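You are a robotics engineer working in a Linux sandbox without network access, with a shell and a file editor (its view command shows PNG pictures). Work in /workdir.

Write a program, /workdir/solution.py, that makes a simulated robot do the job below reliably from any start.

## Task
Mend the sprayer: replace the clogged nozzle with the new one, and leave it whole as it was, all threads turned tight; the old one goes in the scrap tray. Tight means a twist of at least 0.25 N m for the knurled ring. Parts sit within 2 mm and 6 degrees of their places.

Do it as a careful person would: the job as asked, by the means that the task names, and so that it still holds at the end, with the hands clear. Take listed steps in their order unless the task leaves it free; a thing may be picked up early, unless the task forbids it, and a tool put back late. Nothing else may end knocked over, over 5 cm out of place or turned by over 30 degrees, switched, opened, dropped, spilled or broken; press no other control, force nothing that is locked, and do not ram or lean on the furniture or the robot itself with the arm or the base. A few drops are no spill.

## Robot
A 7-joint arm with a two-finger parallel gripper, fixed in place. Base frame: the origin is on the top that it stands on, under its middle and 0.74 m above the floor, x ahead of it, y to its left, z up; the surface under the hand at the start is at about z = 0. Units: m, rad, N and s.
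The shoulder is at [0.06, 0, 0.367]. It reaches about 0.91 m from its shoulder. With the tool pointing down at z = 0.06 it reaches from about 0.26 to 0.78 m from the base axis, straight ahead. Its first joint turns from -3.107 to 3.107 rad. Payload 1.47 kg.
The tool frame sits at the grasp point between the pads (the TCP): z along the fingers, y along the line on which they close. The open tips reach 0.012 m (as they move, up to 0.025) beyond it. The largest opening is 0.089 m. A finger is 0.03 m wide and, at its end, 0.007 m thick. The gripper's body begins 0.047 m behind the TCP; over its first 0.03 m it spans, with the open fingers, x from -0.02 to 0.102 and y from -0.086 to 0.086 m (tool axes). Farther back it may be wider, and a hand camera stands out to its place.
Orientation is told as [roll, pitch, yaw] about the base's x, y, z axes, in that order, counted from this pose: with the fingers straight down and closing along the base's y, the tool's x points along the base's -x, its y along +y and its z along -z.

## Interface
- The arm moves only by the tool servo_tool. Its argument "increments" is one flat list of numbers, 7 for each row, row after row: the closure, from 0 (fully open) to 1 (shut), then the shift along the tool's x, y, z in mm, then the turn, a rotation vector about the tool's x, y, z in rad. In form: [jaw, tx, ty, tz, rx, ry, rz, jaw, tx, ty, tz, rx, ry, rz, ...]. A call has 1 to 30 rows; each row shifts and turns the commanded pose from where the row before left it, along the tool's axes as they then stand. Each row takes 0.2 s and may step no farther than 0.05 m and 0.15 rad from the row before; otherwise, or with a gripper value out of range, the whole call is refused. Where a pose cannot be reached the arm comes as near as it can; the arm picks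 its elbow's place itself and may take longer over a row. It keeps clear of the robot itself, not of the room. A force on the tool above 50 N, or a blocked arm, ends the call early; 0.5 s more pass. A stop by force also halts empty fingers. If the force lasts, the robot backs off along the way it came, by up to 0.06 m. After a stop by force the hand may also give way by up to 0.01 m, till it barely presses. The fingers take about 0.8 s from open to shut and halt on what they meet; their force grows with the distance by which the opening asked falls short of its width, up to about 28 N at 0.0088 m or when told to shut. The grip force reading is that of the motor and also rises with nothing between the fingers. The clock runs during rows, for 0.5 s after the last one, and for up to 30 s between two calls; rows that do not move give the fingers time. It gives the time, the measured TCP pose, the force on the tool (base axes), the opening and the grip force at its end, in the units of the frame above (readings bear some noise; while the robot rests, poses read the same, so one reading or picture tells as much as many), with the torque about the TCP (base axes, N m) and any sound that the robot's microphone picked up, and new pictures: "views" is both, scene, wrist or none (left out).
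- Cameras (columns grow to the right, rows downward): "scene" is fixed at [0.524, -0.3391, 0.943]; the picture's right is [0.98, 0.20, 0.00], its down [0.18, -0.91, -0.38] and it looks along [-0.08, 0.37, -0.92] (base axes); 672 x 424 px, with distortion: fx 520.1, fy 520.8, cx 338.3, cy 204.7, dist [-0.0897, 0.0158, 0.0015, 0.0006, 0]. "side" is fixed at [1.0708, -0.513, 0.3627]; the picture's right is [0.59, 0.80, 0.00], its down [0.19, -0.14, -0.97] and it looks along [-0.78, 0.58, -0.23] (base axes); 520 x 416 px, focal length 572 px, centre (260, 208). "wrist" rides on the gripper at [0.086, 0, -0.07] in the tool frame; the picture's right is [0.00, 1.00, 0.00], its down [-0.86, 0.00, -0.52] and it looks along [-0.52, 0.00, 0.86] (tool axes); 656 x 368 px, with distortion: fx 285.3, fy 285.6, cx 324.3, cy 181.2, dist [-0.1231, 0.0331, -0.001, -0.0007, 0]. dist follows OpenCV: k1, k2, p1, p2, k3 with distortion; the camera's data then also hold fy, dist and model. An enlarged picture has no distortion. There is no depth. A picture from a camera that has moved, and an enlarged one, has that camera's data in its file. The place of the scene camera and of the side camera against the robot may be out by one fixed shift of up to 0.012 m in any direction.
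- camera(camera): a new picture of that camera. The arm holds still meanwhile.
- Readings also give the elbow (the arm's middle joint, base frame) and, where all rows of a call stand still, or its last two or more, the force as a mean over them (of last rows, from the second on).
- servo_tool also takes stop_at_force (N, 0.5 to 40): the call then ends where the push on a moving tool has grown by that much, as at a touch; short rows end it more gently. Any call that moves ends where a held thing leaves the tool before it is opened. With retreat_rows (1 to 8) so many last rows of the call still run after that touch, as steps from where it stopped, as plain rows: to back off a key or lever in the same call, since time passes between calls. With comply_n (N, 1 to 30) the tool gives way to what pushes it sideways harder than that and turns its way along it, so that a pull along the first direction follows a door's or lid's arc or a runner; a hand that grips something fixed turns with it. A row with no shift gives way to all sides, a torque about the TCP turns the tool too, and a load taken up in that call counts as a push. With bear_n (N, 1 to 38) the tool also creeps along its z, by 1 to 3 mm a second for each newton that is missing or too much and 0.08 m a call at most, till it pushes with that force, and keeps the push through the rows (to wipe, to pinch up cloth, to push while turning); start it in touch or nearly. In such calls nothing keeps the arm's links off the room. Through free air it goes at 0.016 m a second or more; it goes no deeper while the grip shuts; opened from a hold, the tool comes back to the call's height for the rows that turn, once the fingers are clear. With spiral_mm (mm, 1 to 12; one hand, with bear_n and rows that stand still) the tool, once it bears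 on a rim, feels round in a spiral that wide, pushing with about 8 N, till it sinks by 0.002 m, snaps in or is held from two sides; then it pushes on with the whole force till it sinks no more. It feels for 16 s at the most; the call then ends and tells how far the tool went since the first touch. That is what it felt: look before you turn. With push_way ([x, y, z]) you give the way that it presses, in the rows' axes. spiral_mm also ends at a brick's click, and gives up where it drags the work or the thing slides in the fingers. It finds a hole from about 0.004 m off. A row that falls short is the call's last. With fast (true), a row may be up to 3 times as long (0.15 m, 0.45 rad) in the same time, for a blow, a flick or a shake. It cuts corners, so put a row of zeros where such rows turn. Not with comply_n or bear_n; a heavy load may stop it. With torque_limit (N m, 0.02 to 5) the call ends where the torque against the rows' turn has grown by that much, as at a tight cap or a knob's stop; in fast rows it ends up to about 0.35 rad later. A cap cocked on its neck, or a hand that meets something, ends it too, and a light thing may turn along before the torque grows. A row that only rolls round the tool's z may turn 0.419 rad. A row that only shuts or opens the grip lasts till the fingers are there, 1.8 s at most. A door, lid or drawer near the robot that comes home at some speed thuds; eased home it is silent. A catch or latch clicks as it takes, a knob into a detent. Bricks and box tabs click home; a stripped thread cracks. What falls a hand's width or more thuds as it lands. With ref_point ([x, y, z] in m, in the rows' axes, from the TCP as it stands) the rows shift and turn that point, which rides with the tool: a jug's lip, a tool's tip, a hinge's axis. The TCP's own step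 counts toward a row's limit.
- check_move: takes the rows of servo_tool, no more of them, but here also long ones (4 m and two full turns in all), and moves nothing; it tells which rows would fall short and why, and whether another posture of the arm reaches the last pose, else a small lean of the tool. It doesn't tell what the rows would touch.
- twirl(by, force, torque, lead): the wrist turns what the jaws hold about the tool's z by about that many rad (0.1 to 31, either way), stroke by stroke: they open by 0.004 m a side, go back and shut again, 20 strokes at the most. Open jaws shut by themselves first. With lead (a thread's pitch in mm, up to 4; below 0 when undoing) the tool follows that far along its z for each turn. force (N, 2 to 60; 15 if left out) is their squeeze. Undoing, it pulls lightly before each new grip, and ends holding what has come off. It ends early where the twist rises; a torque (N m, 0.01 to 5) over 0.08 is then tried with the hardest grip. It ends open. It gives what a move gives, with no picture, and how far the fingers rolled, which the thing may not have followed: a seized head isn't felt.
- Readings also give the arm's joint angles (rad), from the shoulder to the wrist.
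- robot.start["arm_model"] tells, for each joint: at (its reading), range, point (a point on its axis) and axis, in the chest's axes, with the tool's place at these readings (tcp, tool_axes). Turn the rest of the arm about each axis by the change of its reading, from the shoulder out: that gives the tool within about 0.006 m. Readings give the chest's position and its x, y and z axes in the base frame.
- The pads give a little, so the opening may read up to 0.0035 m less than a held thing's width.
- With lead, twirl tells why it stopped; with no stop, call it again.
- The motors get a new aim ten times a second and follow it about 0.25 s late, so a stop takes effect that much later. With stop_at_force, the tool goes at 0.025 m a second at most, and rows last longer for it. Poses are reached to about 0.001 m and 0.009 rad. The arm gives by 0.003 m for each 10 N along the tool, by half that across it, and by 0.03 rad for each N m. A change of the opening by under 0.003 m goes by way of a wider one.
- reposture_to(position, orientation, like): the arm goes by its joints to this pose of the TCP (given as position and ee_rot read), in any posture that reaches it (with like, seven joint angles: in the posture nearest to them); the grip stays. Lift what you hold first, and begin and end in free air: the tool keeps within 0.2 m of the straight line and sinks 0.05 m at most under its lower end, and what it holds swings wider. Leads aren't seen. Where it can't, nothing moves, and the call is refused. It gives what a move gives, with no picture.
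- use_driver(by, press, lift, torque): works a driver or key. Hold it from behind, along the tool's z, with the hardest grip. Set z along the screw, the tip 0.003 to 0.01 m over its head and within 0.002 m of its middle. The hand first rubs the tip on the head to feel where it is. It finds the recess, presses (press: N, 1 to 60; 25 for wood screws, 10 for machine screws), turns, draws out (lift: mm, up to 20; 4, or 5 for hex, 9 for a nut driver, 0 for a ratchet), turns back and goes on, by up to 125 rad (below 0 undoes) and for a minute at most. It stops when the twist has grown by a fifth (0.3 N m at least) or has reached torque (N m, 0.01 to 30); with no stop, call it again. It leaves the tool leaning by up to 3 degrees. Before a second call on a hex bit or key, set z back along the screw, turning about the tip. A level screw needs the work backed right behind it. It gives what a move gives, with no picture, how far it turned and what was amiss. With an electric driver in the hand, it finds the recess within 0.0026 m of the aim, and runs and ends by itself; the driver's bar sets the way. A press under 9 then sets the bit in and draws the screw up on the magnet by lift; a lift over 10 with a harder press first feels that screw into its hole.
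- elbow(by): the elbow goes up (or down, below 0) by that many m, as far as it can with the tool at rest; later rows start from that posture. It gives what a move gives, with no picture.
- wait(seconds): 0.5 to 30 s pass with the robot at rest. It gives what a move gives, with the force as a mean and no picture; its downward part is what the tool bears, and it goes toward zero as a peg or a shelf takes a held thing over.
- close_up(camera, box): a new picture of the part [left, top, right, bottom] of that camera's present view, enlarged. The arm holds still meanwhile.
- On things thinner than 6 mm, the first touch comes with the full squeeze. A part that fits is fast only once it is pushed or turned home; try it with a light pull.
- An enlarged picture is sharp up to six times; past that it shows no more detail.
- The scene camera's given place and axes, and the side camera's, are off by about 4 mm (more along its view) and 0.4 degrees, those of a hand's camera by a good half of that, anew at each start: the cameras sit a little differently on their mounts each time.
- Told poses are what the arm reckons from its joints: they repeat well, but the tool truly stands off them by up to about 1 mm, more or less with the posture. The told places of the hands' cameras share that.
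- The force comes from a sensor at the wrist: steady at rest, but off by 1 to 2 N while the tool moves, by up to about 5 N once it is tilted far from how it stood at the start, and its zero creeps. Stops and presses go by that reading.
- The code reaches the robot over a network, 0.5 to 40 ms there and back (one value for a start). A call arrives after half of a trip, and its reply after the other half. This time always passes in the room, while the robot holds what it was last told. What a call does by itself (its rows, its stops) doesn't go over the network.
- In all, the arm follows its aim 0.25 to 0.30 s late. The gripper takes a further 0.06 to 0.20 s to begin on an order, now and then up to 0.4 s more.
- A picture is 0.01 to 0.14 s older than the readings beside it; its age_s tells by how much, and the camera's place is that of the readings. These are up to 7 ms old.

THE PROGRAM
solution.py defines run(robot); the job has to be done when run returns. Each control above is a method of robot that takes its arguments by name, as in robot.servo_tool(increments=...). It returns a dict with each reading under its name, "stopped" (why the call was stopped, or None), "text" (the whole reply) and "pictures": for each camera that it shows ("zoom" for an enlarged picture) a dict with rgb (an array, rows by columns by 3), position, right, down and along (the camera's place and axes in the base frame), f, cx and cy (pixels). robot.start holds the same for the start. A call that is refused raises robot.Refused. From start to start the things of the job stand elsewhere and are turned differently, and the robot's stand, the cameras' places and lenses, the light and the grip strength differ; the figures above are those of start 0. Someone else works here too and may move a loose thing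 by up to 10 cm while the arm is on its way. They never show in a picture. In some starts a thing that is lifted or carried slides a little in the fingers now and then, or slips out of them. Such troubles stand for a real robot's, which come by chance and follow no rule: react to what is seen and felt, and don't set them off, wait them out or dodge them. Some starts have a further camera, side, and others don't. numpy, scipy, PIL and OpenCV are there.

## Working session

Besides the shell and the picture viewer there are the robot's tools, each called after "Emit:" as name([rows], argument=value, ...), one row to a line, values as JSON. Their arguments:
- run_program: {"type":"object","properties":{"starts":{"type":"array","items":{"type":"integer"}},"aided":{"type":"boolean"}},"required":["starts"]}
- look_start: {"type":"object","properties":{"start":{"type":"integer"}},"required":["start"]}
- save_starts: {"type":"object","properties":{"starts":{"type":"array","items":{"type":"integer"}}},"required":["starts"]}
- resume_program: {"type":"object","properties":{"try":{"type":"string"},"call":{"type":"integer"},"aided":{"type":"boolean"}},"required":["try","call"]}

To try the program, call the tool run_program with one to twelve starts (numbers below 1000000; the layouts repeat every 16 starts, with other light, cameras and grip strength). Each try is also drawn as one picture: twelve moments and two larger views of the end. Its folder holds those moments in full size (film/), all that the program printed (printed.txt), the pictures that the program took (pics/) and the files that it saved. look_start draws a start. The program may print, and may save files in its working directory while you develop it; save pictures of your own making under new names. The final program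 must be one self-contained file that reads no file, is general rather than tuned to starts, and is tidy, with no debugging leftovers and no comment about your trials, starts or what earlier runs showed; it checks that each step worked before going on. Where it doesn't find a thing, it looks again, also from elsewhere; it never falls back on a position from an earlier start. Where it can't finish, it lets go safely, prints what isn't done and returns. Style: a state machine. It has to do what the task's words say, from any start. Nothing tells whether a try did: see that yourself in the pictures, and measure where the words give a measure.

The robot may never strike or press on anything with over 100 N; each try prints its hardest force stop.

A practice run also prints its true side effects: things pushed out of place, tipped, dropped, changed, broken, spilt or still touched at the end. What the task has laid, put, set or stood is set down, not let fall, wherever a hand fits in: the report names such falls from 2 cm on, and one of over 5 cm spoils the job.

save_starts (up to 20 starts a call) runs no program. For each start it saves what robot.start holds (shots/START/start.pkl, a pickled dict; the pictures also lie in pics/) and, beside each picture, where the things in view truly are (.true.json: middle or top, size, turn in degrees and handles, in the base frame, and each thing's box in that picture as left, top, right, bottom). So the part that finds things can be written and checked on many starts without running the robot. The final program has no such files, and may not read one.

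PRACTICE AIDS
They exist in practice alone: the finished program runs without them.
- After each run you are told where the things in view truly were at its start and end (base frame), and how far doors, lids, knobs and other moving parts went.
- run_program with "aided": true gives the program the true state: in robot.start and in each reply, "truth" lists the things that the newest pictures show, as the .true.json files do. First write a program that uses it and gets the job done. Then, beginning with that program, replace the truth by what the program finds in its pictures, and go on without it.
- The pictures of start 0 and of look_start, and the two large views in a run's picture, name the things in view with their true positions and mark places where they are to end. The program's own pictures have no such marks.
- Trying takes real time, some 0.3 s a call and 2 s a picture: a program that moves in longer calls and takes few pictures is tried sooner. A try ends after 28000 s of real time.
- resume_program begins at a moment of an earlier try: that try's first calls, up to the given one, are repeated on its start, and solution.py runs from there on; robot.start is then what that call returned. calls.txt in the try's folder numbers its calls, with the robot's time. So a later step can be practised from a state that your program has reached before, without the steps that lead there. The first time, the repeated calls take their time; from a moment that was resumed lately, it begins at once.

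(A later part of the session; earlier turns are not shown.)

```bash
cd /workdir; cat src/00_head* src/10_geometry* src/20_models*
```

```text
"""Mend the sprayer: swap its clogged nozzle for the new one and build it up again.

All seeing is done with the hand camera, by laying models of the things over its pictures.
The same models keep the hand clear of its surroundings. Job is the state machine.
"""

import contextlib
import functools
import heapq
import itertools
import math
from dataclasses import dataclass

import cv2
import numpy as np
from scipy.spatial import ConvexHull
from scipy.spatial.transform import Rotation

MM = 0.001
DEG = math.pi / 180
UP = np.array([0.0, 0.0, 1.0])


class Trouble(Exception):
    """A step did not work; it may be tried again."""


# ---------------------------------------------------------------- geometry

CELL = 0.1 * MM


class Pose:
    """A rigid placement: position p (m) and rotation matrix R."""

    def __init__(self, p=(0, 0, 0), R=None):
        self.p = np.array(p, float)
        self.R = np.eye(3) if R is None else np.array(R, float)

    def __call__(self, points):
        return np.asarray(points, float) @ self.R.T + self.p

    def __mul__(self, other):
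        return Pose(self(other.p), self.R @ other.R)

    def local(self, points):
        return (np.asarray(points, float) - self.p) @ self.R

    def inverse(self):
        return Pose(self.local([0, 0, 0]), self.R.T)

    def shifted(self, by):
        return Pose(self.p + by, self.R)

    def spun(self, angle):
        """Turned about its own axis."""
        return Pose(self.p, self.R @ turn_z(angle))

    @property
    def axis(self):
        return self.R[:, 2]

    @property
    def yaw(self):
        return math.atan2(self.R[1, 0], self.R[0, 0])

    @property
    def tilt(self):
        return angle_between(self.axis, UP)


def turn(vector):
    return cv2.Rodrigues(np.array(vector, float))[0]


def turn_z(angle):
    return turn([0, 0, angle])


def turn_y(angle):
    return turn([0, angle, 0])


def turn_of(R):
    return Rotation.from_matrix(R).as_rotvec()


def unit(v):
    return v / (np.linalg.norm(v, axis=-1, keepdims=True) + 1e-12)


def length(v):
    return float(np.linalg.norm(v))


def angle_between(a, b):
    return math.acos(float(np.clip(np.dot(a, b), -1, 1)))


def shortest_turn(a, b):
    """The smallest rotation that takes direction a to direction b."""
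    about = np.cross(a, b)
    if length(about) < 1e-9:
        about = np.cross(a, [0.6, 0.8, 0.0])
    return turn(unit(about) * angle_between(a, b))


def wrap(angle, period=2 * math.pi):
    return (angle + period / 2) % period - period / 2


def all_round(count):
    return 2 * math.pi * np.arange(count) / count


def on_table(x, y, yaw=0.0, z=0.0):
    return Pose([x, y, z], turn_z(yaw))


class Shape:
    """A solid made of a turned profile and of blocks, given in mm.

    profile: its outline as (radius, height) corners, counter-clockwise.
    blocks: (x0, x1, y0, y1, z0, z1), optionally followed by the x0, x1, y0, y1 at z1.
    circles: (z, radius) of further visible circles round the axis.
    """

    def __init__(self, profile=(), blocks=(), circles=(), spacing=1.5):
        self.profile = np.array(profile, float).reshape(-1, 2) * MM
        self.spacing = spacing * MM
        self.blocks = [self._corners(*block) for block in blocks]
        self.faces = [np.unique(ConvexHull(block).equations.round(7), axis=0) for block in self.blocks]
        curves = [self._circle(z, r) for r, z in self.profile[1:] if r > 0]
        curves += [self._circle(z * MM, r * MM) for z, r in circles]
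        for block, i in itertools.product(self.blocks, range(4)):
            j = (i + 1) % 4
            curves += [self._line(block[a], block[b]) for a, b in ((i, j), (i + 4, j + 4), (i, i + 4))]
        self.creases = np.concatenate(curves)
        self.points = np.concatenate([self.creases[::2, 0], *self.blocks])
        self.low, self.high = self.points.min(0), self.points.max(0)
        self.middle = (self.low + self.high) / 2
        self.radius = np.linalg.norm(self.points - self.middle, axis=1).max()
        self.section = np.zeros((1, 1), bool)
        if len(self.profile):
            cells = np.round(self.profile / CELL).astype(np.int32)
            section = np.zeros((cells[:, 1].max() + 3, cells[:, 0].max() + 3), np.uint8)
            cv2.fillPoly(section, [cells], 1)
            section[0] = 0
            self.section = cv2.erode(section, np.ones((3, 3), np.uint8)).astype(bool)

    @staticmethod
    def _corners(x0, x1, y0, y1, z0, z1, *top):
        ends = ((x0, x1, y0, y1, z0), (*(top or (x0, x1, y0, y1)), z1))
        return MM * np.array([(x, y, z) for a, b, c, d, z in ends for x, y in ((a, c), (b, c), (b, d), (a, d))])

    def _circle(self, z, r):
        a = all_round(max(8, int(2 * math.pi * r / self.spacing)))
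        return np.stack([np.c_[r * np.cos(a), r * np.sin(a), z + 0 * a], np.c_[-np.sin(a), np.cos(a), 0 * a]], 1)

    def _line(self, a, b):
        count = max(1, int(length(b - a) / self.spacing))
        share = np.linspace(0.08, 0.92, count + 2)[1:-1, None]
        return np.stack([a + share * (b - a), np.tile(unit(b - a), (count, 1))], 1)

    def _walls(self):
        return [(a, b) for a, b in zip(self.profile, self.profile[1:]) if b[1] - a[1] > 2 * MM]

    def edges(self, eye):
        """Points and directions of the creases, and of the outline as seen from eye."""
        curves = [self.creases]
        bearing, away = math.atan2(eye[1], eye[0]), length(eye[:2]) + 1e-9
        for (r0, z0), (r1, z1) in self._walls():
            cosine = (r0 + (r1 - r0) / (z1 - z0) * (eye[2] - z0)) / away
            if abs(cosine) < 1:
                for a in (bearing + math.acos(cosine), bearing - math.acos(cosine)):
                    c, s = math.cos(a), math.sin(a)
                    curves.append(self._line(np.array([r0 * c, r0 * s, z0]), np.array([r1 * c, r1 * s, z1])))
        return np.concatenate(curves)

    def _block_distances(self, points):
        return [(faces[:, :3] @ points.T + faces[:, 3:]).max(0) for faces in self.faces]

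    def distance(self, points):
        """How far the points lie outside the shape at least; bores count as filled."""
        away, z = np.hypot(points[:, 0], points[:, 1]), points[:, 2]
        walls = [np.max([away - max(r0, r1), z0 - MM - z, z - z1 - MM], 0) for (r0, z0), (r1, z1) in self._walls()]
        return np.min(self._block_distances(points) + walls, 0)

    def contains(self, points):
        rows, columns = self.section.shape
        inside = self.section[np.clip(points[:, 2] / CELL + 0.5, 0, rows - 1).astype(int),
                              np.clip(np.hypot(points[:, 0], points[:, 1]) / CELL + 0.5, 0, columns - 1).astype(int)]
        for distance in self._block_distances(points):
            inside |= distance < -CELL
        return inside

    def hides(self, points, eye):
        """Which of the points (in the shape's frame) the shape hides from eye."""
        ray = unit(eye - points)
        with np.errstate(divide="ignore", invalid="ignore"):
            a, b = (self.low - points) / ray, (self.high - points) / ray
        enter = np.maximum(np.fmin(a, b).max(1), 0.3 * MM)
        leave = np.minimum(np.fmax(a, b).min(1), np.linalg.norm(eye - points, axis=1))
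        hidden = np.zeros(len(points), bool)
        near = leave > enter
        depth = enter[near, None] + (leave - enter)[near, None] * np.linspace(0, 1, 48) ** 1.5
        samples = points[near, None] + depth[..., None] * ray[near, None]
        hidden[near] = self.contains(samples.reshape(-1, 3)).reshape(-1, 48).any(1)
        return hidden


def gap(a, pose_a, b, pose_b):
    """The least distance between two placed shapes, never overstated."""
    apart = length(pose_a(a.middle) - pose_b(b.middle)) - a.radius - b.radius
    if apart > 0.05:
        return apart
    a_in_b = pose_b.inverse() * pose_a
    return min(b.distance(a_in_b(a.points)).min(), a.distance(a_in_b.local(b.points)).min())


# ---------------------------------------------------------------- the things of the job

TABLE, WHITE, GREY, DARK, BROWN, BRASS, RED, BLUE, UNKNOWN = range(9)

NOZZLE = Shape([(0, 0), (6, 0), (7, 1), (7, 13), (11, 13), (11, 18.1), (7, 18.1), (7, 34.1), (2, 42.2), (0, 42.2)],
               circles=[(5.2, 7.1), (7, 7.1)], spacing=0.9)
BAFFLE = Shape([(8.2, 0), (15.15, 0), (15.15, 10), (8.2, 10), (7.5, 9.3), (7.5, 0.7), (8.2, 0)], spacing=1.1)
CAP = Shape([(7.5, 0), (16.55, 0), (16.55, 4.2), (12.6, 4.2), (12.6, 15.1), (11.6, 16.3), (2.9, 16.3), (2.9, 14),
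             (7.5, 7), (7.5, 0)],
            blocks=[(6, 11.5, -4, 4, 16.3, 26.3, 8.8, 10.8, -3.8, 3.8),
                    (-11.5, -6, -4, 4, 16.3, 26.3, -10.8, -8.8, -3.8, 3.8)], spacing=1.1)
RING = Shape([(18.7, 0), (21.7, 0), (22.25, 0.5), (22.25, 29), (20.25, 31), (13.1, 31), (13.1, 27), (18.7, 27),
              (18.7, 0)])
BOSS = Shape([(7.5, 85), (18, 85), (18, 99), (8.2, 99), (7.5, 98.3), (7.5, 85)])
BODY = Shape(blocks=[(-24, 24, -23, 23, 10, 85), (-34, -24, -32, 32, 10, 40), (24, 34, -32, 32, 10, 40),
                     (24, 47, -7, 7, 54, 70), (-47, -24, -7, 7, 40, 78)], spacing=4)
PLATE = Shape(blocks=[(-64.7, 64.7, -49.6, 49.6, 0, 10)], spacing=3)
TRAY = Shape(blocks=[(-75, -72, -55, 55, 4, 28), (72, 75, -55, 55, 4, 28), (-75, 75, -55, -52, 4, 28),
                     (-75, 75, 52, 55, 4, 28), (-75, 75, -55, 55, 0, 4)], spacing=4)
TRAY_FLOOR = 4 * MM
BLOCK = Shape(blocks=[(-45, 45, -20, 20, 0, 18)], spacing=3)
LEAFLET = Shape(blocks=[(-211, 211, -76, 118, 0, 265, -211, 211, 76, 78)], spacing=8)
STAND = Shape(blocks=[(-150, 138, -140, 240, 0, 105), (5, 115, -55, 55, 100, 420)], spacing=12)
TABLE_TOP = Shape(blocks=[(-2000, 2000, -2000, 2000, -500, 0)], spacing=4000)


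def marks(xs, ys, z):
    """Points (given in mm) at each x and y, mirrored into all four quarters."""
    return MM * np.unique([(a * x, b * y, z) for x in xs for y in ys for a in (1, -1) for b in (1, -1)], axis=0)


def panel_marks(xs, heights):
    """Points in the plane of the leaflet's sloping front."""
    return MM * np.array([(side * x, -76 + 152 * z / 265, z) for x in xs for z in heights for side in (1, -1)])


@dataclass(frozen=True, eq=False)
class Fixture:
    """A thing on the table, known by the colours at some of its points; the first lie round its axis."""
    name: str
    shape: Shape
    colours: tuple
    pattern: list


NOT_WHITE = (TABLE, GREY, DARK, BROWN, RED, BLUE)
SPRAYER = Fixture("sprayer", PLATE, (), [
    ((RED,), marks([4], [4], 130)), ((WHITE, GREY), marks([12.5], [12.5], 122)),
    ((BLUE,), marks([20], [20], 65)), ((WHITE, GREY, DARK), marks([45, 58], [25, 43], 10)),
    ((TABLE,), np.r_[marks([76], [20, 40], 5), marks([20, 55], [61], 5)])])
SCRAP_TRAY = Fixture("scrap tray", TRAY, (RED,), [
    ((RED,), marks([20], [20], 4)), ((RED,), np.r_[marks([70], [0, 40], 26), marks([0, 55], [50], 26)]),
    ((TABLE,), np.r_[marks([84], [0, 40], 24), marks([0, 55], [64], 24)])])
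NOZZLE_BLOCK = Fixture("nozzle block", BLOCK, (WHITE, GREY, DARK), [
    ((WHITE,), marks([4], [4], 18)), ((WHITE,), marks([10, 39], [14], 18)),
    ((TABLE,), np.r_[marks([53], [12], 14), marks([0, 35], [28], 14)])])
LEAFLET_STAND = Fixture("leaflet", LEAFLET, tuple(range(UNKNOWN)), [
    ((WHITE,), marks([10], [10], 132)), ((WHITE,), panel_marks([40, 100, 160], [130, 180, 250])),
    ((WHITE,), panel_marks([200], [15, 70, 130, 190, 250])),
    (NOT_WHITE, np.r_[panel_marks([235], [40, 130, 220]), panel_marks([50, 170], [295])]),
    ((TABLE,), marks([30, 110, 190], [0], 0) - [0, 0.088, 0])])


@dataclass(frozen=True, eq=False)
class Part:
    """A part of the sprayer. Heights are above its foot, or of its foot above the table."""
    name: str
    shape: Shape
    colours: tuple
    seat: float      # its foot when it is set on the sprayer
    mouth: float     # its foot once the sprayer has caught it
    grip: float      # the TCP when the hand holds it straight from above
    width: float     # its width there
    waist: float     # where it is widest, and so is held when the hand comes aslant
    rocks: float     # a tilt from which it safely rocks back onto its foot
    lying: float     # its tilt when it lies on its side
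    has_horns: bool = False


KNURLED_RING = Part("knurled ring", RING, (WHITE, GREY), 0.097, 0.106, 0.0345, 0.0445, 0.016, 20 * DEG, 90 * DEG)
AIR_CAP = Part("air cap", CAP, (RED,), 0.114, 0.123, 0.031, 0.0252, 0.002, 24 * DEG, 108 * DEG, has_horns=True)
BAFFLE_RING = Part("baffle ring", BAFFLE, (WHITE, GREY), 0.104, 0.123, 0.0267, 0.0303, 0.005, 24 * DEG, 90 * DEG)
OLD_NOZZLE = Part("clogged nozzle", NOZZLE, (BROWN,), 0.086, 0.0975, 0.0455, 0.014, 0.0155, 10 * DEG, 104 * DEG)
NEW_NOZZLE = Part("new nozzle", NOZZLE, (BRASS,), 0.086, 0.0975, 0.0455, 0.014, 0.0155, 10 * DEG, 104 * DEG)
RING_HOME = 0.091
THREAD_PITCH = 1.5


def middle_of(part, pose):
    return pose(part.shape.middle)


def resting(shape, x, y, tilt=0.0, heading=0.0, spin=0.0, floor=0.0):
    """The pose of a shape that rests on the floor with its middle over x, y."""
    turned = Pose(R=turn_z(heading) @ turn_y(tilt) @ turn_z(spin))
    middle = turned(shape.middle)
    return turned.shifted([x - middle[0], y - middle[1], floor - turned(shape.points)[:, 2].min()])


def tip_reach(opening):
    """How far the fingertips stand beyond the TCP; they swing on links of 55 mm."""
    return 0.012 - 0.04204 + math.sqrt(0.055 ** 2 - (opening / 2 - 0.009) ** 2)


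def finger_blocks(opening, extra=0.0):
    y, tip, x = opening / 2 / MM - extra, tip_reach(opening) / MM + extra, 15 + extra

    def span(side, thickness):
        return sorted((side * y, side * (y + thickness + 2 * extra)))

    return [block for side in (1, -1) for block in (
        (-x, x, *span(side, 7), tip - 10, tip), (-x, x, *span(side, 15), tip - 38, tip - 10),
        (-x - 5, x + 5, *span(side, 52), tip - 85, tip - 38, -x - 3, x + 3, *span(side, 24)))]


@functools.lru_cache
def hand_shape(opening):
    """The fingers and, with 5 mm to spare, the gripper's body, the camera, its strut and the last link."""
    return Shape(blocks=[*finger_blocks(opening), (-43, 43, -55, 55, -150, -42, -25, 25, -51, 51),
                         (66, 112, -20, 20, -108, -62), (20, 90, -20, 20, -145, -92),
                         (-60, -20, -30, 30, -122, -71), (-44, 44, -44, 57, -290, -145)], spacing=8)


WRIST = Shape(blocks=[(-130, -20, -100, 100, -300, -195)], spacing=12)
WRIST_CENTRE = (-0.076, 0, -0.247)
```

```bash
cd /workdir; cat src/70_job*
```

```text
# ---------------------------------------------------------------- the job

ASIDE, IN_TRAY, ON_SPRAYER = "set aside", "put in the scrap tray", "fitted"
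MOVES = [(KNURLED_RING, ASIDE), (AIR_CAP, ASIDE), (BAFFLE_RING, ASIDE), (OLD_NOZZLE, IN_TRAY),
         (NEW_NOZZLE, ON_SPRAYER), (BAFFLE_RING, ON_SPRAYER), (AIR_CAP, ON_SPRAYER), (KNURLED_RING, ON_SPRAYER)]
TIGHT = 0.4
CAP_TOLERANCE = 3 * DEG
MAX_ATTEMPTS, MAX_TIGHTENINGS = 20, 8


class GiveUp(Exception):
    """The job cannot be finished."""


class Job:
    """The state machine; each state does one step and returns the next state.

    survey > calibrate > for each move: (look > grip > lift > carry > fit or put_down > look)
    > tighten > check_top > [turn_cap > tighten > check_top] > check_scrap > finish.
    Trouble leads to recover, and too much of it to abandon.
    """

    def __init__(self, robot):
        self.mishaps = (Trouble, robot.Refused)
        self.arm, self.bench = Arm(robot), Bench()
        self.camera, self.mover = Camera(robot, self.arm), Mover(self.arm, self.bench)
        self.scout = Scout(self.camera, self.mover)
        self.moves = list(MOVES)
        self.views = []
        self.resume = self.survey
        self.target = self.cap_home = None
        self.cap_lead = 0.0
        self.is_tight = False
        self.attempts = self.tightenings = 0

    @property
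    def part(self):
        return self.moves[0][0]

    @property
    def goal(self):
        return self.moves[0][1]

    def run(self):
        state = self.survey
        while state:
            try:
                state = state()
            except self.mishaps as trouble:
                print(f"Trouble: {trouble}.")
                state = self.recover
            except GiveUp as reason:
                print(f"Giving up: {reason}.")
                state = self.abandon

    def count_attempt(self):
        self.attempts += 1
        if self.attempts > MAX_ATTEMPTS:
            raise GiveUp("this step keeps failing")

    def survey(self):
        again = len(self.views) // len(SURVEY_BEARINGS)
        if again > 3:
            raise GiveUp("the things for the job were not all found")
        self.views += self.scout.survey((0.40, 0.33, 0.48, 0.36)[again], (0, 0.22, -0.22, 0.11)[again])
        self.camera.table = table_tone(self.views)
        self.scout.note_fixtures(self.views, (SPRAYER, SCRAP_TRAY, NOZZLE_BLOCK))
        self.bench.map_table(self.views)
        for part in (OLD_NOZZLE, BAFFLE_RING, AIR_CAP, KNURLED_RING):
            self.bench.poses[part] = self.bench.seat(part)
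        sightings = self.scout.sightings(self.views, NEW_NOZZLE)
        if not sightings:
            raise Trouble("the new nozzle is not to be seen")
        self.bench.poses[NEW_NOZZLE] = resting(NOZZLE, *sightings[0][:2])
        return self.calibrate

    def calibrate(self):
        self.scout.calibrate()
        self.scout.note_fixtures(self.views, (SCRAP_TRAY, NOZZLE_BLOCK))
        for part in (OLD_NOZZLE, BAFFLE_RING):
            self.bench.poses[part] = self.bench.seat(part)
        self.cap_home = self.bench.poses[AIR_CAP].yaw
        return self.go_on()

    def go_on(self):
        self.attempts = 0
        self.resume = self.look if self.moves else self.check_scrap if self.is_tight else self.tighten
        return self.resume

    def look(self):
        """Measures the part of the present move, and goes on to the next move once it is at its goal."""
        if not self.is_at_goal(self.part, self.goal, self.scout.measure(self.part)):
            return self.grip
        self.moves.pop(0)
        return self.go_on()

    def is_at_goal(self, part, goal, pose):
        if goal == ASIDE:
            return length((middle_of(part, pose) - self.bench.seat(part).p)[:2]) > 0.08
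        if goal == IN_TRAY:
            inside = self.bench.poses[SCRAP_TRAY].local(middle_of(part, pose))
            return (abs(inside) < [0.07, 0.05, 0.03]).all()
        if part.has_horns and abs(self.cap_error(pose)) > CAP_TOLERANCE:
            return False
        off = pose.p - self.bench.seat(part).p
        slack = 3 * MM if part is KNURLED_RING else 1.5 * MM
        return length(off[:2]) < 1.5 * MM and abs(off[2]) < slack and pose.tilt < 4 * DEG

    def cap_error(self, pose):
        return wrap(pose.yaw - self.cap_home, math.pi)

    def reach_round(self, part, options):
        """Brings the open fingers round the part by the best of the grips, and sees that it is still there."""
        options = [(cost + risk, hand, hold.width + room, hold) for cost, hand, hold in options
                   for room, risk in ((FINGER_ROOM, 0), (TIGHT_ROOM, 0.6))]
        hand, hold = self.mover.travel_to_best(options, behind, but=part)
        if self.arm.feel(hand, 6):
            raise Trouble(f"something is in the way of the {part.name}")
        self.arm.settle(hand)
        hold.pose = self.arm.pose.inverse() * self.bench.poses[part]
        seen = self.scout.between_fingers(hold)
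        if seen is None or length(middle_of(part, seen) - middle_of(part, hold.pose)) > 4 * MM:
            raise Trouble(f"the {part.name} has moved")
        return hold

    def close_on(self, hold):
        self.arm.open_to(0)
        if not self.arm.is_holding or (hold.is_straight and abs(self.arm.opening - hold.width) > 4 * MM):
            raise Trouble(f"the fingers missed the {hold.part.name}")
        hold.pose.p[1] -= middle_of(hold.part, hold.pose)[1]

    def grip(self):
        self.count_attempt()
        pose = self.bench.poses[self.part]
        off = pose.p - self.bench.seat(self.part).p
        is_on_thread = self.part is KNURLED_RING and length(off[:2]) < 3 * MM and abs(off[2] + 3 * MM) < 6 * MM
        hold = self.reach_round(self.part, (straight_grips if is_on_thread else grips)(self.part, pose))
        self.close_on(hold)
        if is_on_thread:
            self.unscrew()
        self.mover.take(hold)
        return self.lift

    def unscrew(self):
        for _ in range(4):
            self.arm.twirl(-31)
            if self.arm.is_holding:
                self.arm.open_to(0)
                return
        raise Trouble("the knurled ring does not come off")

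    def lift(self):
        if self.arm.feel(above(self.arm.aim), 12):
            self.mover.let_go()
            raise Trouble(f"the {self.part.name} is caught")
        return self.carry

    def carry(self):
        """Takes the part over its goal, or over a free spot if it must be gripped afresh first."""
        hold = self.mover.hold
        can_fit = self.goal == ON_SPRAYER and hold.is_straight
        if can_fit:
            options = self.seatings(hold)
        elif self.goal == IN_TRAY:
            tray = self.scout.follow_tray()
            options = [(cost + 10 * length(spot), hand) for spot in marks([0, 25], [0], TRAY_FLOOR / MM)
                       for cost, hand in placings(hold, tray * Pose(spot))]
        else:
            options = self.parkings(hold)
        self.take_over(options)
        self.check_hold(hold)
        return self.fit if can_fit else self.put_down

    def seatings(self, hold):
        seat = self.bench.seat(hold.part)
        angles = self.cap_home - seat.yaw + all_round(2) if hold.part.has_horns else all_round(24)
        return [(2 * k * hold.part.has_horns, seat.spun(angle) * hold.pose.inverse()) for k, angle in enumerate(angles)]

    def parkings(self, hold):
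        return placings(hold, self.bench.free_spot(for_turning=lean_of(hold.pose.inverse()) > 31 * DEG))

    def take_over(self, options):
        opening = self.mover.hold.width + FINGER_ROOM
        self.target, _ = self.mover.travel_to_best([(cost, hand, opening, None) for cost, hand in options], above)

    def check_hold(self, hold):
        seen = self.scout.between_fingers(hold)
        if seen is None:
            if hold.is_straight:
                raise Trouble(f"the {hold.part.name} is not seen in the fingers")
            return
        moved = length(middle_of(hold.part, seen) - middle_of(hold.part, hold.pose))
        turned = length(turn_of(hold.pose.R.T @ seen.R)[:3 if hold.part.has_horns else 2])
        if moved > 3 * MM or turned > 4 * DEG:
            hold.pose = seen
            raise Trouble(f"the {hold.part.name} has slid in the fingers")

    def fit(self):
        part, seated = self.part, self.target

        def foot():
            return (self.arm.pose * self.mover.hold.pose).p[2]

        at_mouth = seated.shifted((part.mouth - part.seat + 4 * MM) * UP)
        if not self.arm.feel(at_mouth, 5):
            self.arm.settle(at_mouth)
            self.arm.feel(seated.shifted(-2 * MM * UP), 4, 0.002)
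        if foot() > part.seat + 1.5 * MM:
            self.arm.bear(6, comply_n=1)
        if foot() > part.mouth:
            self.arm.bear(8, spiral_mm=3)
        if foot() > part.mouth:
            raise Trouble(f"the {part.name} does not go on")
        self.mover.let_go()
        return self.look

    def put_down(self):
        if self.arm.feel(self.target.shifted(0.012 * UP), 5):
            self.bench.mark_taken(self.target.p)
            raise Trouble("something is in the way")
        self.arm.feel(self.target.shifted(-0.008 * UP), 2.5, 0.0012)
        self.mover.let_go()
        return self.look

    def reach_round_ring(self):
        on_axis = self.bench.poses[SPRAYER].shifted(self.bench.poses[KNURLED_RING].p[2] * UP)
        self.reach_round(KNURLED_RING, straight_grips(KNURLED_RING, on_axis))

    def leave_ring(self):
        self.bench.poses[KNURLED_RING].p[2] = self.arm.pose.p[2] - KNURLED_RING.grip
        self.arm.open_to(LOOK_OPENING)
        self.mover.back_off()

    def tighten(self):
        self.resume = self.check_top
        self.tightenings += 1
        self.reach_round_ring()
        for _ in range(4):
            reason = self.arm.twirl(31, torque=TIGHT)
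            if reason:
                self.is_tight = "torque asked" in reason
                break
        self.leave_ring()
        return self.check_top

    def check_top(self):
        """The ring must be tight and right down, and must not have dragged the cap round."""
        is_down = abs(self.scout.measure(KNURLED_RING).p[2] - RING_HOME) < 1.5 * MM
        cap_error = self.cap_error(self.scout.measure(AIR_CAP))
        if self.is_tight and is_down and abs(cap_error) < CAP_TOLERANCE:
            return self.go_on()
        was_tight, self.is_tight = self.is_tight, False
        if self.tightenings >= MAX_TIGHTENINGS:
            raise GiveUp("the ring would not tighten with the cap straight")
        if not was_tight:
            return self.tighten
        if not is_down:
            self.moves = [(KNURLED_RING, ASIDE), (AIR_CAP, ON_SPRAYER), (KNURLED_RING, ON_SPRAYER)]
            return self.go_on()
        self.cap_lead = float(np.clip(self.cap_lead - cap_error, -15 * DEG, 15 * DEG)) * (self.tightenings > 1)
        return self.turn_cap

    def turn_cap(self):
        """Slackens the ring and turns the cap back, a little further by what tightening will drag it."""
        self.reach_round_ring()
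        self.arm.twirl(-1.5)
        self.leave_ring()
        pose = self.scout.measure(AIR_CAP)
        angle = self.cap_lead - self.cap_error(pose)
        options = [option for option in straight_grips(AIR_CAP, pose.shifted(4.5 * MM * UP))
                   if is_comfortable(option[1].spun(-angle))]
        hold = self.reach_round(AIR_CAP, options)
        self.close_on(hold)
        self.mover.take(hold)
        self.arm.go(self.arm.aim.spun(-angle))
        self.mover.let_go()
        return self.tighten

    def check_scrap(self):
        self.scout.follow_tray()
        if self.is_at_goal(OLD_NOZZLE, IN_TRAY, self.scout.measure(OLD_NOZZLE)):
            return self.finish
        self.moves = [(OLD_NOZZLE, IN_TRAY)]
        return self.go_on()

    def finish(self):
        self.mover.rise()
        print("The sprayer is mended.")

    def recover(self):
        """Draws the hand back. A part that it still holds is set down; any other is looked for afresh."""
        self.count_attempt()
        hold = self.mover.hold
        if hold and self.arm.is_holding and self.moves:
            hold.is_straight = False
            self.mover.rise(by=0.03)
            return self.carry
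        if hold:
            under = self.arm.pose.p
            self.bench.poses[hold.part] = resting(hold.part.shape, *under[:2], floor=self.bench.floor_at(under, None))
            self.mover.hold = None
        self.mover.clear_out()
        return self.resume

    def abandon(self):
        """Sets down what the hand holds, draws the hand back and tells what is left undone."""
        if self.mover.hold and self.arm.is_holding:
            with contextlib.suppress(*self.mishaps):
                self.take_over(self.parkings(self.mover.hold))
            with contextlib.suppress(*self.mishaps):
                self.arm.feel(Pose([*self.arm.aim.p[:2], 0.02], self.arm.aim.R), 2.5, 0.002)
        with contextlib.suppress(*self.mishaps):
            self.mover.clear_out()
            self.mover.rise()
        for part, goal in self.moves:
            print(f"Not done: the {part.name} is still to be {goal}.")
        if not self.is_tight:
            print("Not done: the knurled ring is still to be tightened, with the air cap straight.")


def run(robot):
    Job(robot).run()
```

```bash
cd /workdir; cat src/40_arm* src/50_bench*
```

```text
# ---------------------------------------------------------------- the arm and its camera

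SHOULDER = np.array([0.06, 0.0])
FINGERS_DOWN = np.diag([1.0, -1.0, -1.0])
FULL_OPENING = 0.089
MAX_SPIN = 2.6


def reach_of(point):
    return length(point[:2] - SHOULDER)


def bearing_of(point):
    x, y = point[:2] - SHOULDER
    return math.atan2(y, x)


def to_polar(pose):
    """A hand's pose as the arm sees it: reach, bearing, height, lean (sideways, inward) and spin."""
    R = turn_z(-bearing_of(pose.p)) @ pose.R
    lean = shortest_turn(-UP, R[:, 2])
    return np.array([reach_of(pose.p), bearing_of(pose.p), pose.p[2], *turn_of(lean)[:2], Pose(R=lean.T @ R).yaw])


def from_polar(reach, bearing, height, sideways=0.0, inward=0.0, spin=0.0):
    place = SHOULDER + reach * np.array([math.cos(bearing), math.sin(bearing)])
    return Pose([*place, height], turn_z(bearing) @ turn([sideways, inward, 0]) @ turn_z(spin) @ FINGERS_DOWN)


def trace(route, step=0.03, swing=0.14):
    """The poses along a route of polar places, at most step and swing apart."""
    poses = [from_polar(*route[0])]
    for a, b in zip(route, route[1:]):
        change = b - a
        way = length([change[0], max(a[0], b[0]) * change[1], change[2]])
        count = math.ceil(max(way / step, (abs(change[1]) + length(change[3:])) / swing) - 1e-6)
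        poses += [from_polar(*(a + change * k / count)) for k in range(1, count + 1)]
    return poses


class Arm:
    """Moves the hand. The motors take aims in steps of 1 mm and half a degree, so the aim is kept apart
    from the measured pose, and is only corrected for what such steps cannot explain."""

    POSE_STEP = np.array([0.6 * MM] * 3 + [0.005] * 3)

    def __init__(self, robot):
        self.robot, self.reply, self.jaw = robot, robot.start, 0.0
        self.aim = self.pose

    @property
    def pose(self):
        turned = Rotation.from_euler("xyz", self.reply["ee_rot"]).as_matrix()
        return Pose(self.reply["position"], turned @ np.diag([-1.0, 1.0, -1.0]))

    @property
    def polar(self):
        place, last_joint = to_polar(self.aim), self.reply["joint angles"][6]
        place[5] = wrap(place[5] + last_joint) - last_joint
        return place

    @property
    def opening(self):
        return self.reply["opening"]

    @property
    def is_holding(self):
        return self.opening > 0.005 and self.reply["finger_force"] > 5

    def near(self, pose):
        """The polar place of a pose that is reached without winding the wrist."""
        place, spin = to_polar(pose), self.polar[5]
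        place[5] = spin + wrap(place[5] - spin)
        return place

    def _note(self, aim):
        off = aim.inverse() * self.pose
        off = np.r_[off.p, turn_of(off.R)]
        drift = np.where(abs(off) > 2 * self.POSE_STEP, off, off - 0.75 * off.clip(-self.POSE_STEP, self.POSE_STEP))
        self.aim = aim * Pose(drift[:3], turn(drift[3:]))

    def _rows(self, poses):
        steps = [a.inverse() * b for a, b in zip(poses, poses[1:])]
        return [[self.jaw, *step.p / MM, *turn_of(step.R)] for step in steps]

    def _servo(self, poses, rests, **options):
        """Runs through the poses and rests for some rows; tells whether something stopped the hand."""
        held = self.is_holding and self.jaw == 1
        rows = self._rows(poses + poses[-1:] * rests)
        for first in range(0, len(rows), 30):
            self.reply = self.robot.servo_tool(increments=np.ravel(rows[first:first + 30]).tolist(), **options)
            if self.reply["stopped"] or (held and not self.is_holding):
                break
        self._note(poses[-1])
        if held and not self.is_holding:
            raise Trouble("the part slipped out of the fingers")
        return bool(self.reply["stopped"])

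    def can_follow(self, route):
        rows = self._rows(trace([self.polar, *route], 0.12, 0.7))[:30]
        return not rows or "would fall short" not in self.robot.check_move(increments=np.ravel(rows).tolist())

    def follow(self, route, step=0.03):
        """Goes through free air, by way of the polar places."""
        if self._servo(trace([self.polar, *route], step), 1):
            raise Trouble(f"the arm was stopped: {self.reply['stopped']}")
        if length(self.pose.p - from_polar(*route[-1]).p) > 0.01:
            raise Trouble("the arm fell short of its aim")

    def go(self, pose, step=0.02):
        self.follow([self.near(pose)], step)

    def settle(self, pose):
        """Goes to the pose as nearly as the motors allow."""
        for _ in range(4):
            self.go(pose)
            off = pose.inverse() * self.pose
            if length(off.p[:2]) < 0.6 * MM and abs(off.p[2]) < 0.8 * MM and length(turn_of(off.R)) < 0.008:
                break

    def feel(self, pose, force, step=0.004):
        """Goes slowly toward the pose; tells whether the hand met something on the way."""
        return self._servo(trace([self.polar, self.near(pose)], step), 1, stop_at_force=force)

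    def unload(self):
        """Rises by as much as the arm has given under its push."""
        push = self.reply["contact_force"][2]
        if push > 2:
            self.go(self.aim.shifted(min(push, 12) * 0.25 * MM * UP))

    def bear(self, force, **options):
        """Presses along the fingers for a while."""
        self._servo([self.aim], 12, bear_n=force, **options)

    def open_to(self, opening, unless_within=0.0):
        jaw = float(np.clip(1 - opening / FULL_OPENING, 0, 1))
        if abs(jaw - self.jaw) * FULL_OPENING > unless_within:
            self.jaw = jaw
            self._servo([self.aim], 3)

    def twirl(self, by, **options):
        """Turns the ring along its thread; gives the reason why it stopped, if any."""
        self.reply = self.robot.twirl(by=by, force=20, lead=math.copysign(THREAD_PITCH, by), **options)
        self.jaw = 1.0 if self.is_holding else 1 - self.opening / FULL_OPENING
        self._note(Pose(self.aim.p, self.pose.R))
        return self.reply["stopped"]


class Camera:
    """The hand camera."""

    def __init__(self, robot, arm):
        self.robot, self.arm = robot, arm
        self.mount, self.table = CAMERA_MOUNT, None
        self.lens = robot.start["pictures"]["wrist"]

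    def _view(self, picture):
        view = View(picture, self.arm.pose.p, self.arm.opening, self.mount)
        if self.table is not None:
            view.name_colours(self.table)
        return view

    def look(self):
        return self._view(self.robot.camera(camera="wrist")["pictures"]["wrist"])

    def look_at(self, point, span=0.125):
        """An enlarged picture, span wide at the point."""
        size = np.array(self.lens["rgb"].shape[1::-1])
        q = (self.arm.pose * self.mount).local(point)
        scale = self.lens["f"] / max(q[2], 0.05)
        half = size / 2 * min(1, span * scale / size[0])
        middle = np.clip(q[:2] * scale + [self.lens["cx"], self.lens["cy"]], half, size - half)
        box = np.r_[middle - half, middle + half].round().astype(int).tolist()
        return self._view(self.robot.close_up(camera="wrist", box=box)["pictures"]["zoom"])


# ---------------------------------------------------------------- planning

FINGER_ROOM, TIGHT_ROOM = 0.012, 0.006
STAND_OFF = 0.06
MAX_LEAN, CAMERA_LOW_LEAN = 60 * DEG, 42 * DEG
FOREARM = np.array([0.64, 0.0, -0.77])
NEAREST_WRIST = 0.138
# Where a slanting hand may take a part on its pads: (from their middle, from their tips), best first.
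PAD_PLACES = MM * np.array([(0, 8), (0, 5), (-5, 5), (5, 5), (-7, 5), (7, 5), (-9, 4), (9, 4)])


@dataclass
class Hold:
    """A part between the fingers: its pose in the hand's frame, and how wide it is there."""
    part: Part
    pose: Pose
    width: float
    is_straight: bool


def lean_of(hand):
    return angle_between(hand.axis, -UP)


def forearm_in(hand):
    """The way that the forearm points, in the hand's frame; it comes steeply down from the elbow."""
    return hand.R.T @ turn_z(bearing_of(hand.p)) @ FOREARM


def wrist_of(hand):
    """The hand's frame without the turn of the last joint."""
    x, y, _ = forearm_in(hand)
    return hand.spun(math.atan2(y, x))


def is_comfortable(hand):
    """The hand takes neither elbow nor wrist to a stop, and does not lean far the way the forearm points."""
    x, y, z = forearm_in(hand)
    return (lean_of(hand) < (MAX_LEAN + DEG if z < 0.79 else 31 * DEG)
            and max(abs(math.atan2(y, x)), abs(to_polar(hand)[5])) < MAX_SPIN
            and reach_of(wrist_of(hand)(WRIST_CENTRE)) > NEAREST_WRIST)


def lowest_tip(hand, opening):
    corners = [(x, y, tip_reach(opening)) for x in (-0.015, 0.015) for y in (-opening / 2 - 0.007, opening / 2 + 0.007)]
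    return hand(corners)[:, 2].min()


def set_downs(hold):
    """The tilts from which a held part comes to rest, each with the hand's pose for a part at the origin."""
    part, fingers = hold.part, hold.pose.R[2]
    tilts = (0, part.rocks / 2, part.rocks, part.lying, part.lying + 0.3, math.pi)
    for tilt, side in itertools.product(tilts, (0, math.pi)):
        hand = resting(part.shape, 0, 0, tilt, spin=side - math.atan2(fingers[1], fingers[0])) * hold.pose.inverse()
        hand = hand.shifted(UP * max(0, 2 * MM - lowest_tip(hand, hold.width)))
        if lean_of(hand) < MAX_LEAN and hand(hand_shape(round(hold.width, 3)).points)[:, 2].min() > 1.5 * MM:
            yield tilt, hand


def placings(hold, spot):
    """Ways to set a held part down at a spot, as (cost, hand). Upright is cheapest, except for scrap.

    A part that cannot be stood up yet is laid so that a hand pointing along the spot's x takes it by its top.
    """
    for (tilt, hand), heading in itertools.product(set_downs(hold), all_round(24)):
        work_left = 3 * tilt + (abs(heading - math.pi) if hold.part.rocks < tilt < math.pi else 0)
        yield lean_of(hand) + (0 if hold.part is OLD_NOZZLE else work_left), spot.spun(heading) * hand


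def slanting_grips(part, pose):
    """Hand poses that take the part by its waist, from all sides."""
    width = 2 * part.shape.high[0]
    floor = pose(part.shape.points)[:, 2].min()
    upward = pose.R.T @ UP
    level = pose.spun(math.atan2(upward[1], upward[0]))
    for side in map(level.spun, all_round(24)):
        if abs(side.R[2, 1]) > math.sin(31 * DEG):
            continue
        for pitch in np.arange(-4, 5) / 4 * MAX_LEAN:
            slant = math.atan2(side.R[2, 0], side.R[2, 2]) + pitch
            waist = side * Pose(part.waist * UP, turn_y(slant) @ FINGERS_DOWN)
            hands = (waist * Pose([-x, 0, depth - tip_reach(width)]) for x, depth in PAD_PLACES)
            hand = next((hand for hand in hands if lowest_tip(hand, width) > floor + 1.5 * MM), None)
            if hand and is_comfortable(hand):
                yield hand


def straight_grips(part, pose):
    """Ways to take a part from right above, as (cost, hand, hold)."""
    for angle in all_round(24):
        hand = pose.spun(angle) * Pose(part.grip * UP, FINGERS_DOWN)
        yield 0.0, hand, Hold(part, hand.inverse() * pose, part.width, True)


def pinches(part, pose):
    """Ways to take a part across any width, for when it lies hard by something else."""
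    for angle, x in itertools.product(all_round(12), (0, -8 * MM, 8 * MM)):
        hand = Pose(middle_of(part, pose), turn_z(angle) @ FINGERS_DOWN)
        points = hand.local(pose(part.shape.points))
        (_, left, _), (_, right, floor) = points.min(0), points.max(0)
        hand = hand * Pose([x, (left + right) / 2, floor - 2 * MM - tip_reach(0.018)])
        yield 8 + 50 * abs(x), hand, Hold(part, hand.inverse() * pose, right - left, False)


def grips(part, pose):
    """Ways to take a part, as (cost, hand, hold). The nearer to upright it can be set down, the cheaper."""
    if pose.tilt < 25 * DEG:
        yield from straight_grips(part, pose)
    for hand in slanting_grips(part, pose):
        hold = Hold(part, hand.inverse() * pose, 2 * part.shape.high[0], False)
        tilt, _ = next(set_downs(hold), (2 * math.pi, None))
        yield 1 + 0.5 * lean_of(hand) + (0 if part is OLD_NOZZLE else 2 * tilt), hand, hold
    yield from pinches(part, pose)


class Bench:
    """What stands where, and where there is room."""

    def __init__(self):
        self.poses = {}
        self.room = self.rim = None

    def map_table(self, views):
        cells = np.dstack([GRID, 0 * GRID[..., 0]])
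        bare = np.any([view.colour_at(cells) == TABLE for view in views], 0)
        labels = cv2.connectedComponents(bare.astype(np.uint8), connectivity=4)[1]
        bare = labels == np.bincount(labels[bare]).argmax()
        self.room = GRID_STEP * cv2.distanceTransform(bare.astype(np.uint8), cv2.DIST_L2, 5)
        self.rim = ConvexHull(GRID[bare]).equations

    def mark_taken(self, point):
        self.room = np.minimum(self.room, np.linalg.norm(GRID - point[:2], axis=2) - 0.04)

    def is_on_table(self, point):
        return (self.rim @ [*point[:2], 1]).max() < 0

    def seat(self, part):
        return self.poses[SPRAYER].shifted(part.seat * UP)

    def solids(self, but=None):
        solids = [(thing.shape, pose) for thing, pose in self.poses.items() if thing is not but]
        return [*solids, (BODY, self.poses[SPRAYER]), (BOSS, self.poses[SPRAYER]), (STAND, Pose())]

    def floor_at(self, point, but):
        """The height of whatever is topmost at a place."""
        heights = np.arange(0.5, 150) * MM
        line = np.c_[np.tile(point[:2], (len(heights), 1)), heights]
        filled = np.any([shape.distance(pose.local(line)) < 0 for shape, pose in self.solids(but)], 0)
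        return (heights[filled] + 0.5 * MM).max(initial=0.0)

    def gaps(self, hand, opening, hold=None, but=None):
        """The distance from the hand, with what it holds, to each thing; the table's comes last."""
        moving = [(hand_shape(round(opening, 3)), hand), (WRIST, wrist_of(hand))]
        if hold:
            moving.append((hold.part.shape, hand * hold.pose))
        return np.array([min(gap(*mover, *solid) for mover in moving)
                         for solid in [*self.solids(but), (TABLE_TOP, Pose())]])

    def route(self, start, end, opening, hold):
        """Up, across at the lowest safe height, and down; as polar places."""
        def least(hand):
            return self.gaps(hand, opening, hold).min()

        wanted = min(0.02, least(from_polar(*start)), least(from_polar(*end))) - MM
        for height in max(start[2], end[2]) + np.arange(0, 0.36, 0.025):
            across = [np.r_[place[:2], height, place[3:]] for place in (start, end)]
            if all(least(hand) > wanted for hand in trace(across, 0.02)):
                return [*across, end]
        raise Trouble("there is no free way for the hand")

    def with_room(self, options, spin, but=None):
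        """Of (cost, hand, opening, extra), those that fit, as (hand, opening, extra); tight ones cost more."""
        def winding(to):
            return 0.05 * abs(to - spin) + 0.2 * max(0, abs(to) - 1.7)

        waiting = [(cost + winding(to_polar(hand)[5]), k, False, hand, opening, extra)
                   for k, (cost, hand, opening, extra) in enumerate(options) if is_comfortable(hand)]
        heapq.heapify(waiting)
        while waiting:
            cost, k, is_checked, hand, opening, extra = heapq.heappop(waiting)
            if is_checked:
                yield hand, opening, extra
                continue
            gaps = np.min([self.gaps(hand.shifted(-back * hand.axis), opening, but=but)
                           for back in (0, STAND_OFF / 2, STAND_OFF)], 0)
            if gaps.min() > MM:
                heapq.heappush(waiting, (cost + 60 * (0.012 - gaps[:-1]).clip(0).sum(), k, True, hand, opening, extra))

    def viewpoints(self, point):
        """Hand poses, as (cost, hand), from which the camera sees a point close by."""
        reach, bearing = reach_of(point), bearing_of(point)
        screens = [(BODY, self.poses[SPRAYER]), (LEAFLET, self.poses[LEAFLET_STAND]), (STAND, Pose())]
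        around = point + marks([12], [12], 8)
        for rise, spin in itertools.product((0.085, 0.13, 0.2), np.linspace(-2.5, 2.5, 17)):
            hand = from_polar(np.clip(reach, 0.225, 0.68), bearing, point[2] + rise, spin=spin)
            eye = hand(CAMERA_MOUNT.p)
            hidden = np.any([shape.hides(pose.local(around), pose.local(eye)) for shape, pose in screens], 0)
            yield 10 * rise + 2 * hidden.mean(), hand

    def free_spot(self, for_turning):
        """A bare spot near the sprayer; for turning a part over, with room for a hand to swing along its x."""
        spots = np.c_[GRID[::2, ::2].reshape(-1, 2), np.zeros(self.room[::2, ::2].size)]
        room = np.min([self.room[::2, ::2].ravel(),
                       *(shape.distance(pose.local(spots + 0.01 * UP)) for shape, pose in self.solids())], 0)
        reach = np.linalg.norm(spots[:, :2] - SHOULDER, axis=1)
        cost = np.linalg.norm(spots - self.poses[SPRAYER].p, axis=1) + 4 * (0.085 - room).clip(0)
        usable = (room > 0.035) & (reach > (0.36 if for_turning else 0.27)) & (reach < 0.56)
        swing = [Pose(0.012 * UP, turn_y(lean) @ FINGERS_DOWN) * Pose(-0.018 * UP)
                 for lean in (-MAX_LEAN, 0, CAMERA_LOW_LEAN)] if for_turning else []
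        for point, way in itertools.product(spots[usable][np.argsort(cost[usable])], (1.57, -1.57, 1.2, -1.2)):
            spot = on_table(*point[:2], bearing_of(point) + way)
            if all(is_comfortable(spot * hand) and self.gaps(spot * hand, 0.06)[:-1].min() > 0.025 for hand in swing):
                return spot
        raise Trouble("there is no room on the table")


class Mover:
    """Takes the hand from place to place, clear of everything on the bench."""

    def __init__(self, arm, bench):
        self.arm, self.bench, self.hold = arm, bench, None

    def _route(self, hand, opening):
        return self.bench.route(self.arm.polar, to_polar(hand), opening, self.hold)

    def travel(self, hand, opening=FULL_OPENING):
        if not self.hold:
            self.arm.open_to(min(opening, self.arm.opening), unless_within=0.004)
        self.arm.follow(self._route(hand, self.hold.width if self.hold else opening))
        if not self.hold:
            self.arm.open_to(opening, unless_within=0.002)

    def travel_to_best(self, options, back, but=None):
        """Chooses among (cost, hand, opening, extra) and goes to back(hand); gives the hand and the extra."""
        for hand, opening, extra in itertools.islice(self.bench.with_room(options, self.arm.polar[5], but), 40):
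            if self.arm.can_follow([*self._route(back(hand), opening), to_polar(hand)]):
                self.travel(back(hand), opening)
                return hand, extra
        raise Trouble("the hand cannot get there")

    def back_off(self):
        self.arm.go(behind(self.arm.aim))

    def rise(self, by=0.15):
        self.arm.go(self.arm.aim.shifted(np.clip(0.3 - self.arm.aim.p[2], 0, by) * UP))

    def take(self, hold):
        self.hold = hold
        del self.bench.poses[hold.part]

    def let_go(self):
        """Takes the load off the held part, notes where it stands, opens a little and backs off."""
        self.arm.unload()
        self.bench.poses[self.hold.part] = self.arm.pose * self.hold.pose
        self.arm.open_to(self.hold.width + FINGER_ROOM)
        self.hold = None
        self.back_off()

    def clear_out(self):
        """Opens the fingers if they are shut, and backs off unless the hand is high up already."""
        if self.arm.jaw == 1:
            self.arm.open_to(self.arm.opening + FINGER_ROOM)
        if self.arm.aim.p[2] < 0.2:
            self.back_off()


def behind(hand):
    return hand.shifted(-STAND_OFF * hand.axis)


def above(hand):
    return hand.shifted(STAND_OFF * UP)
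```

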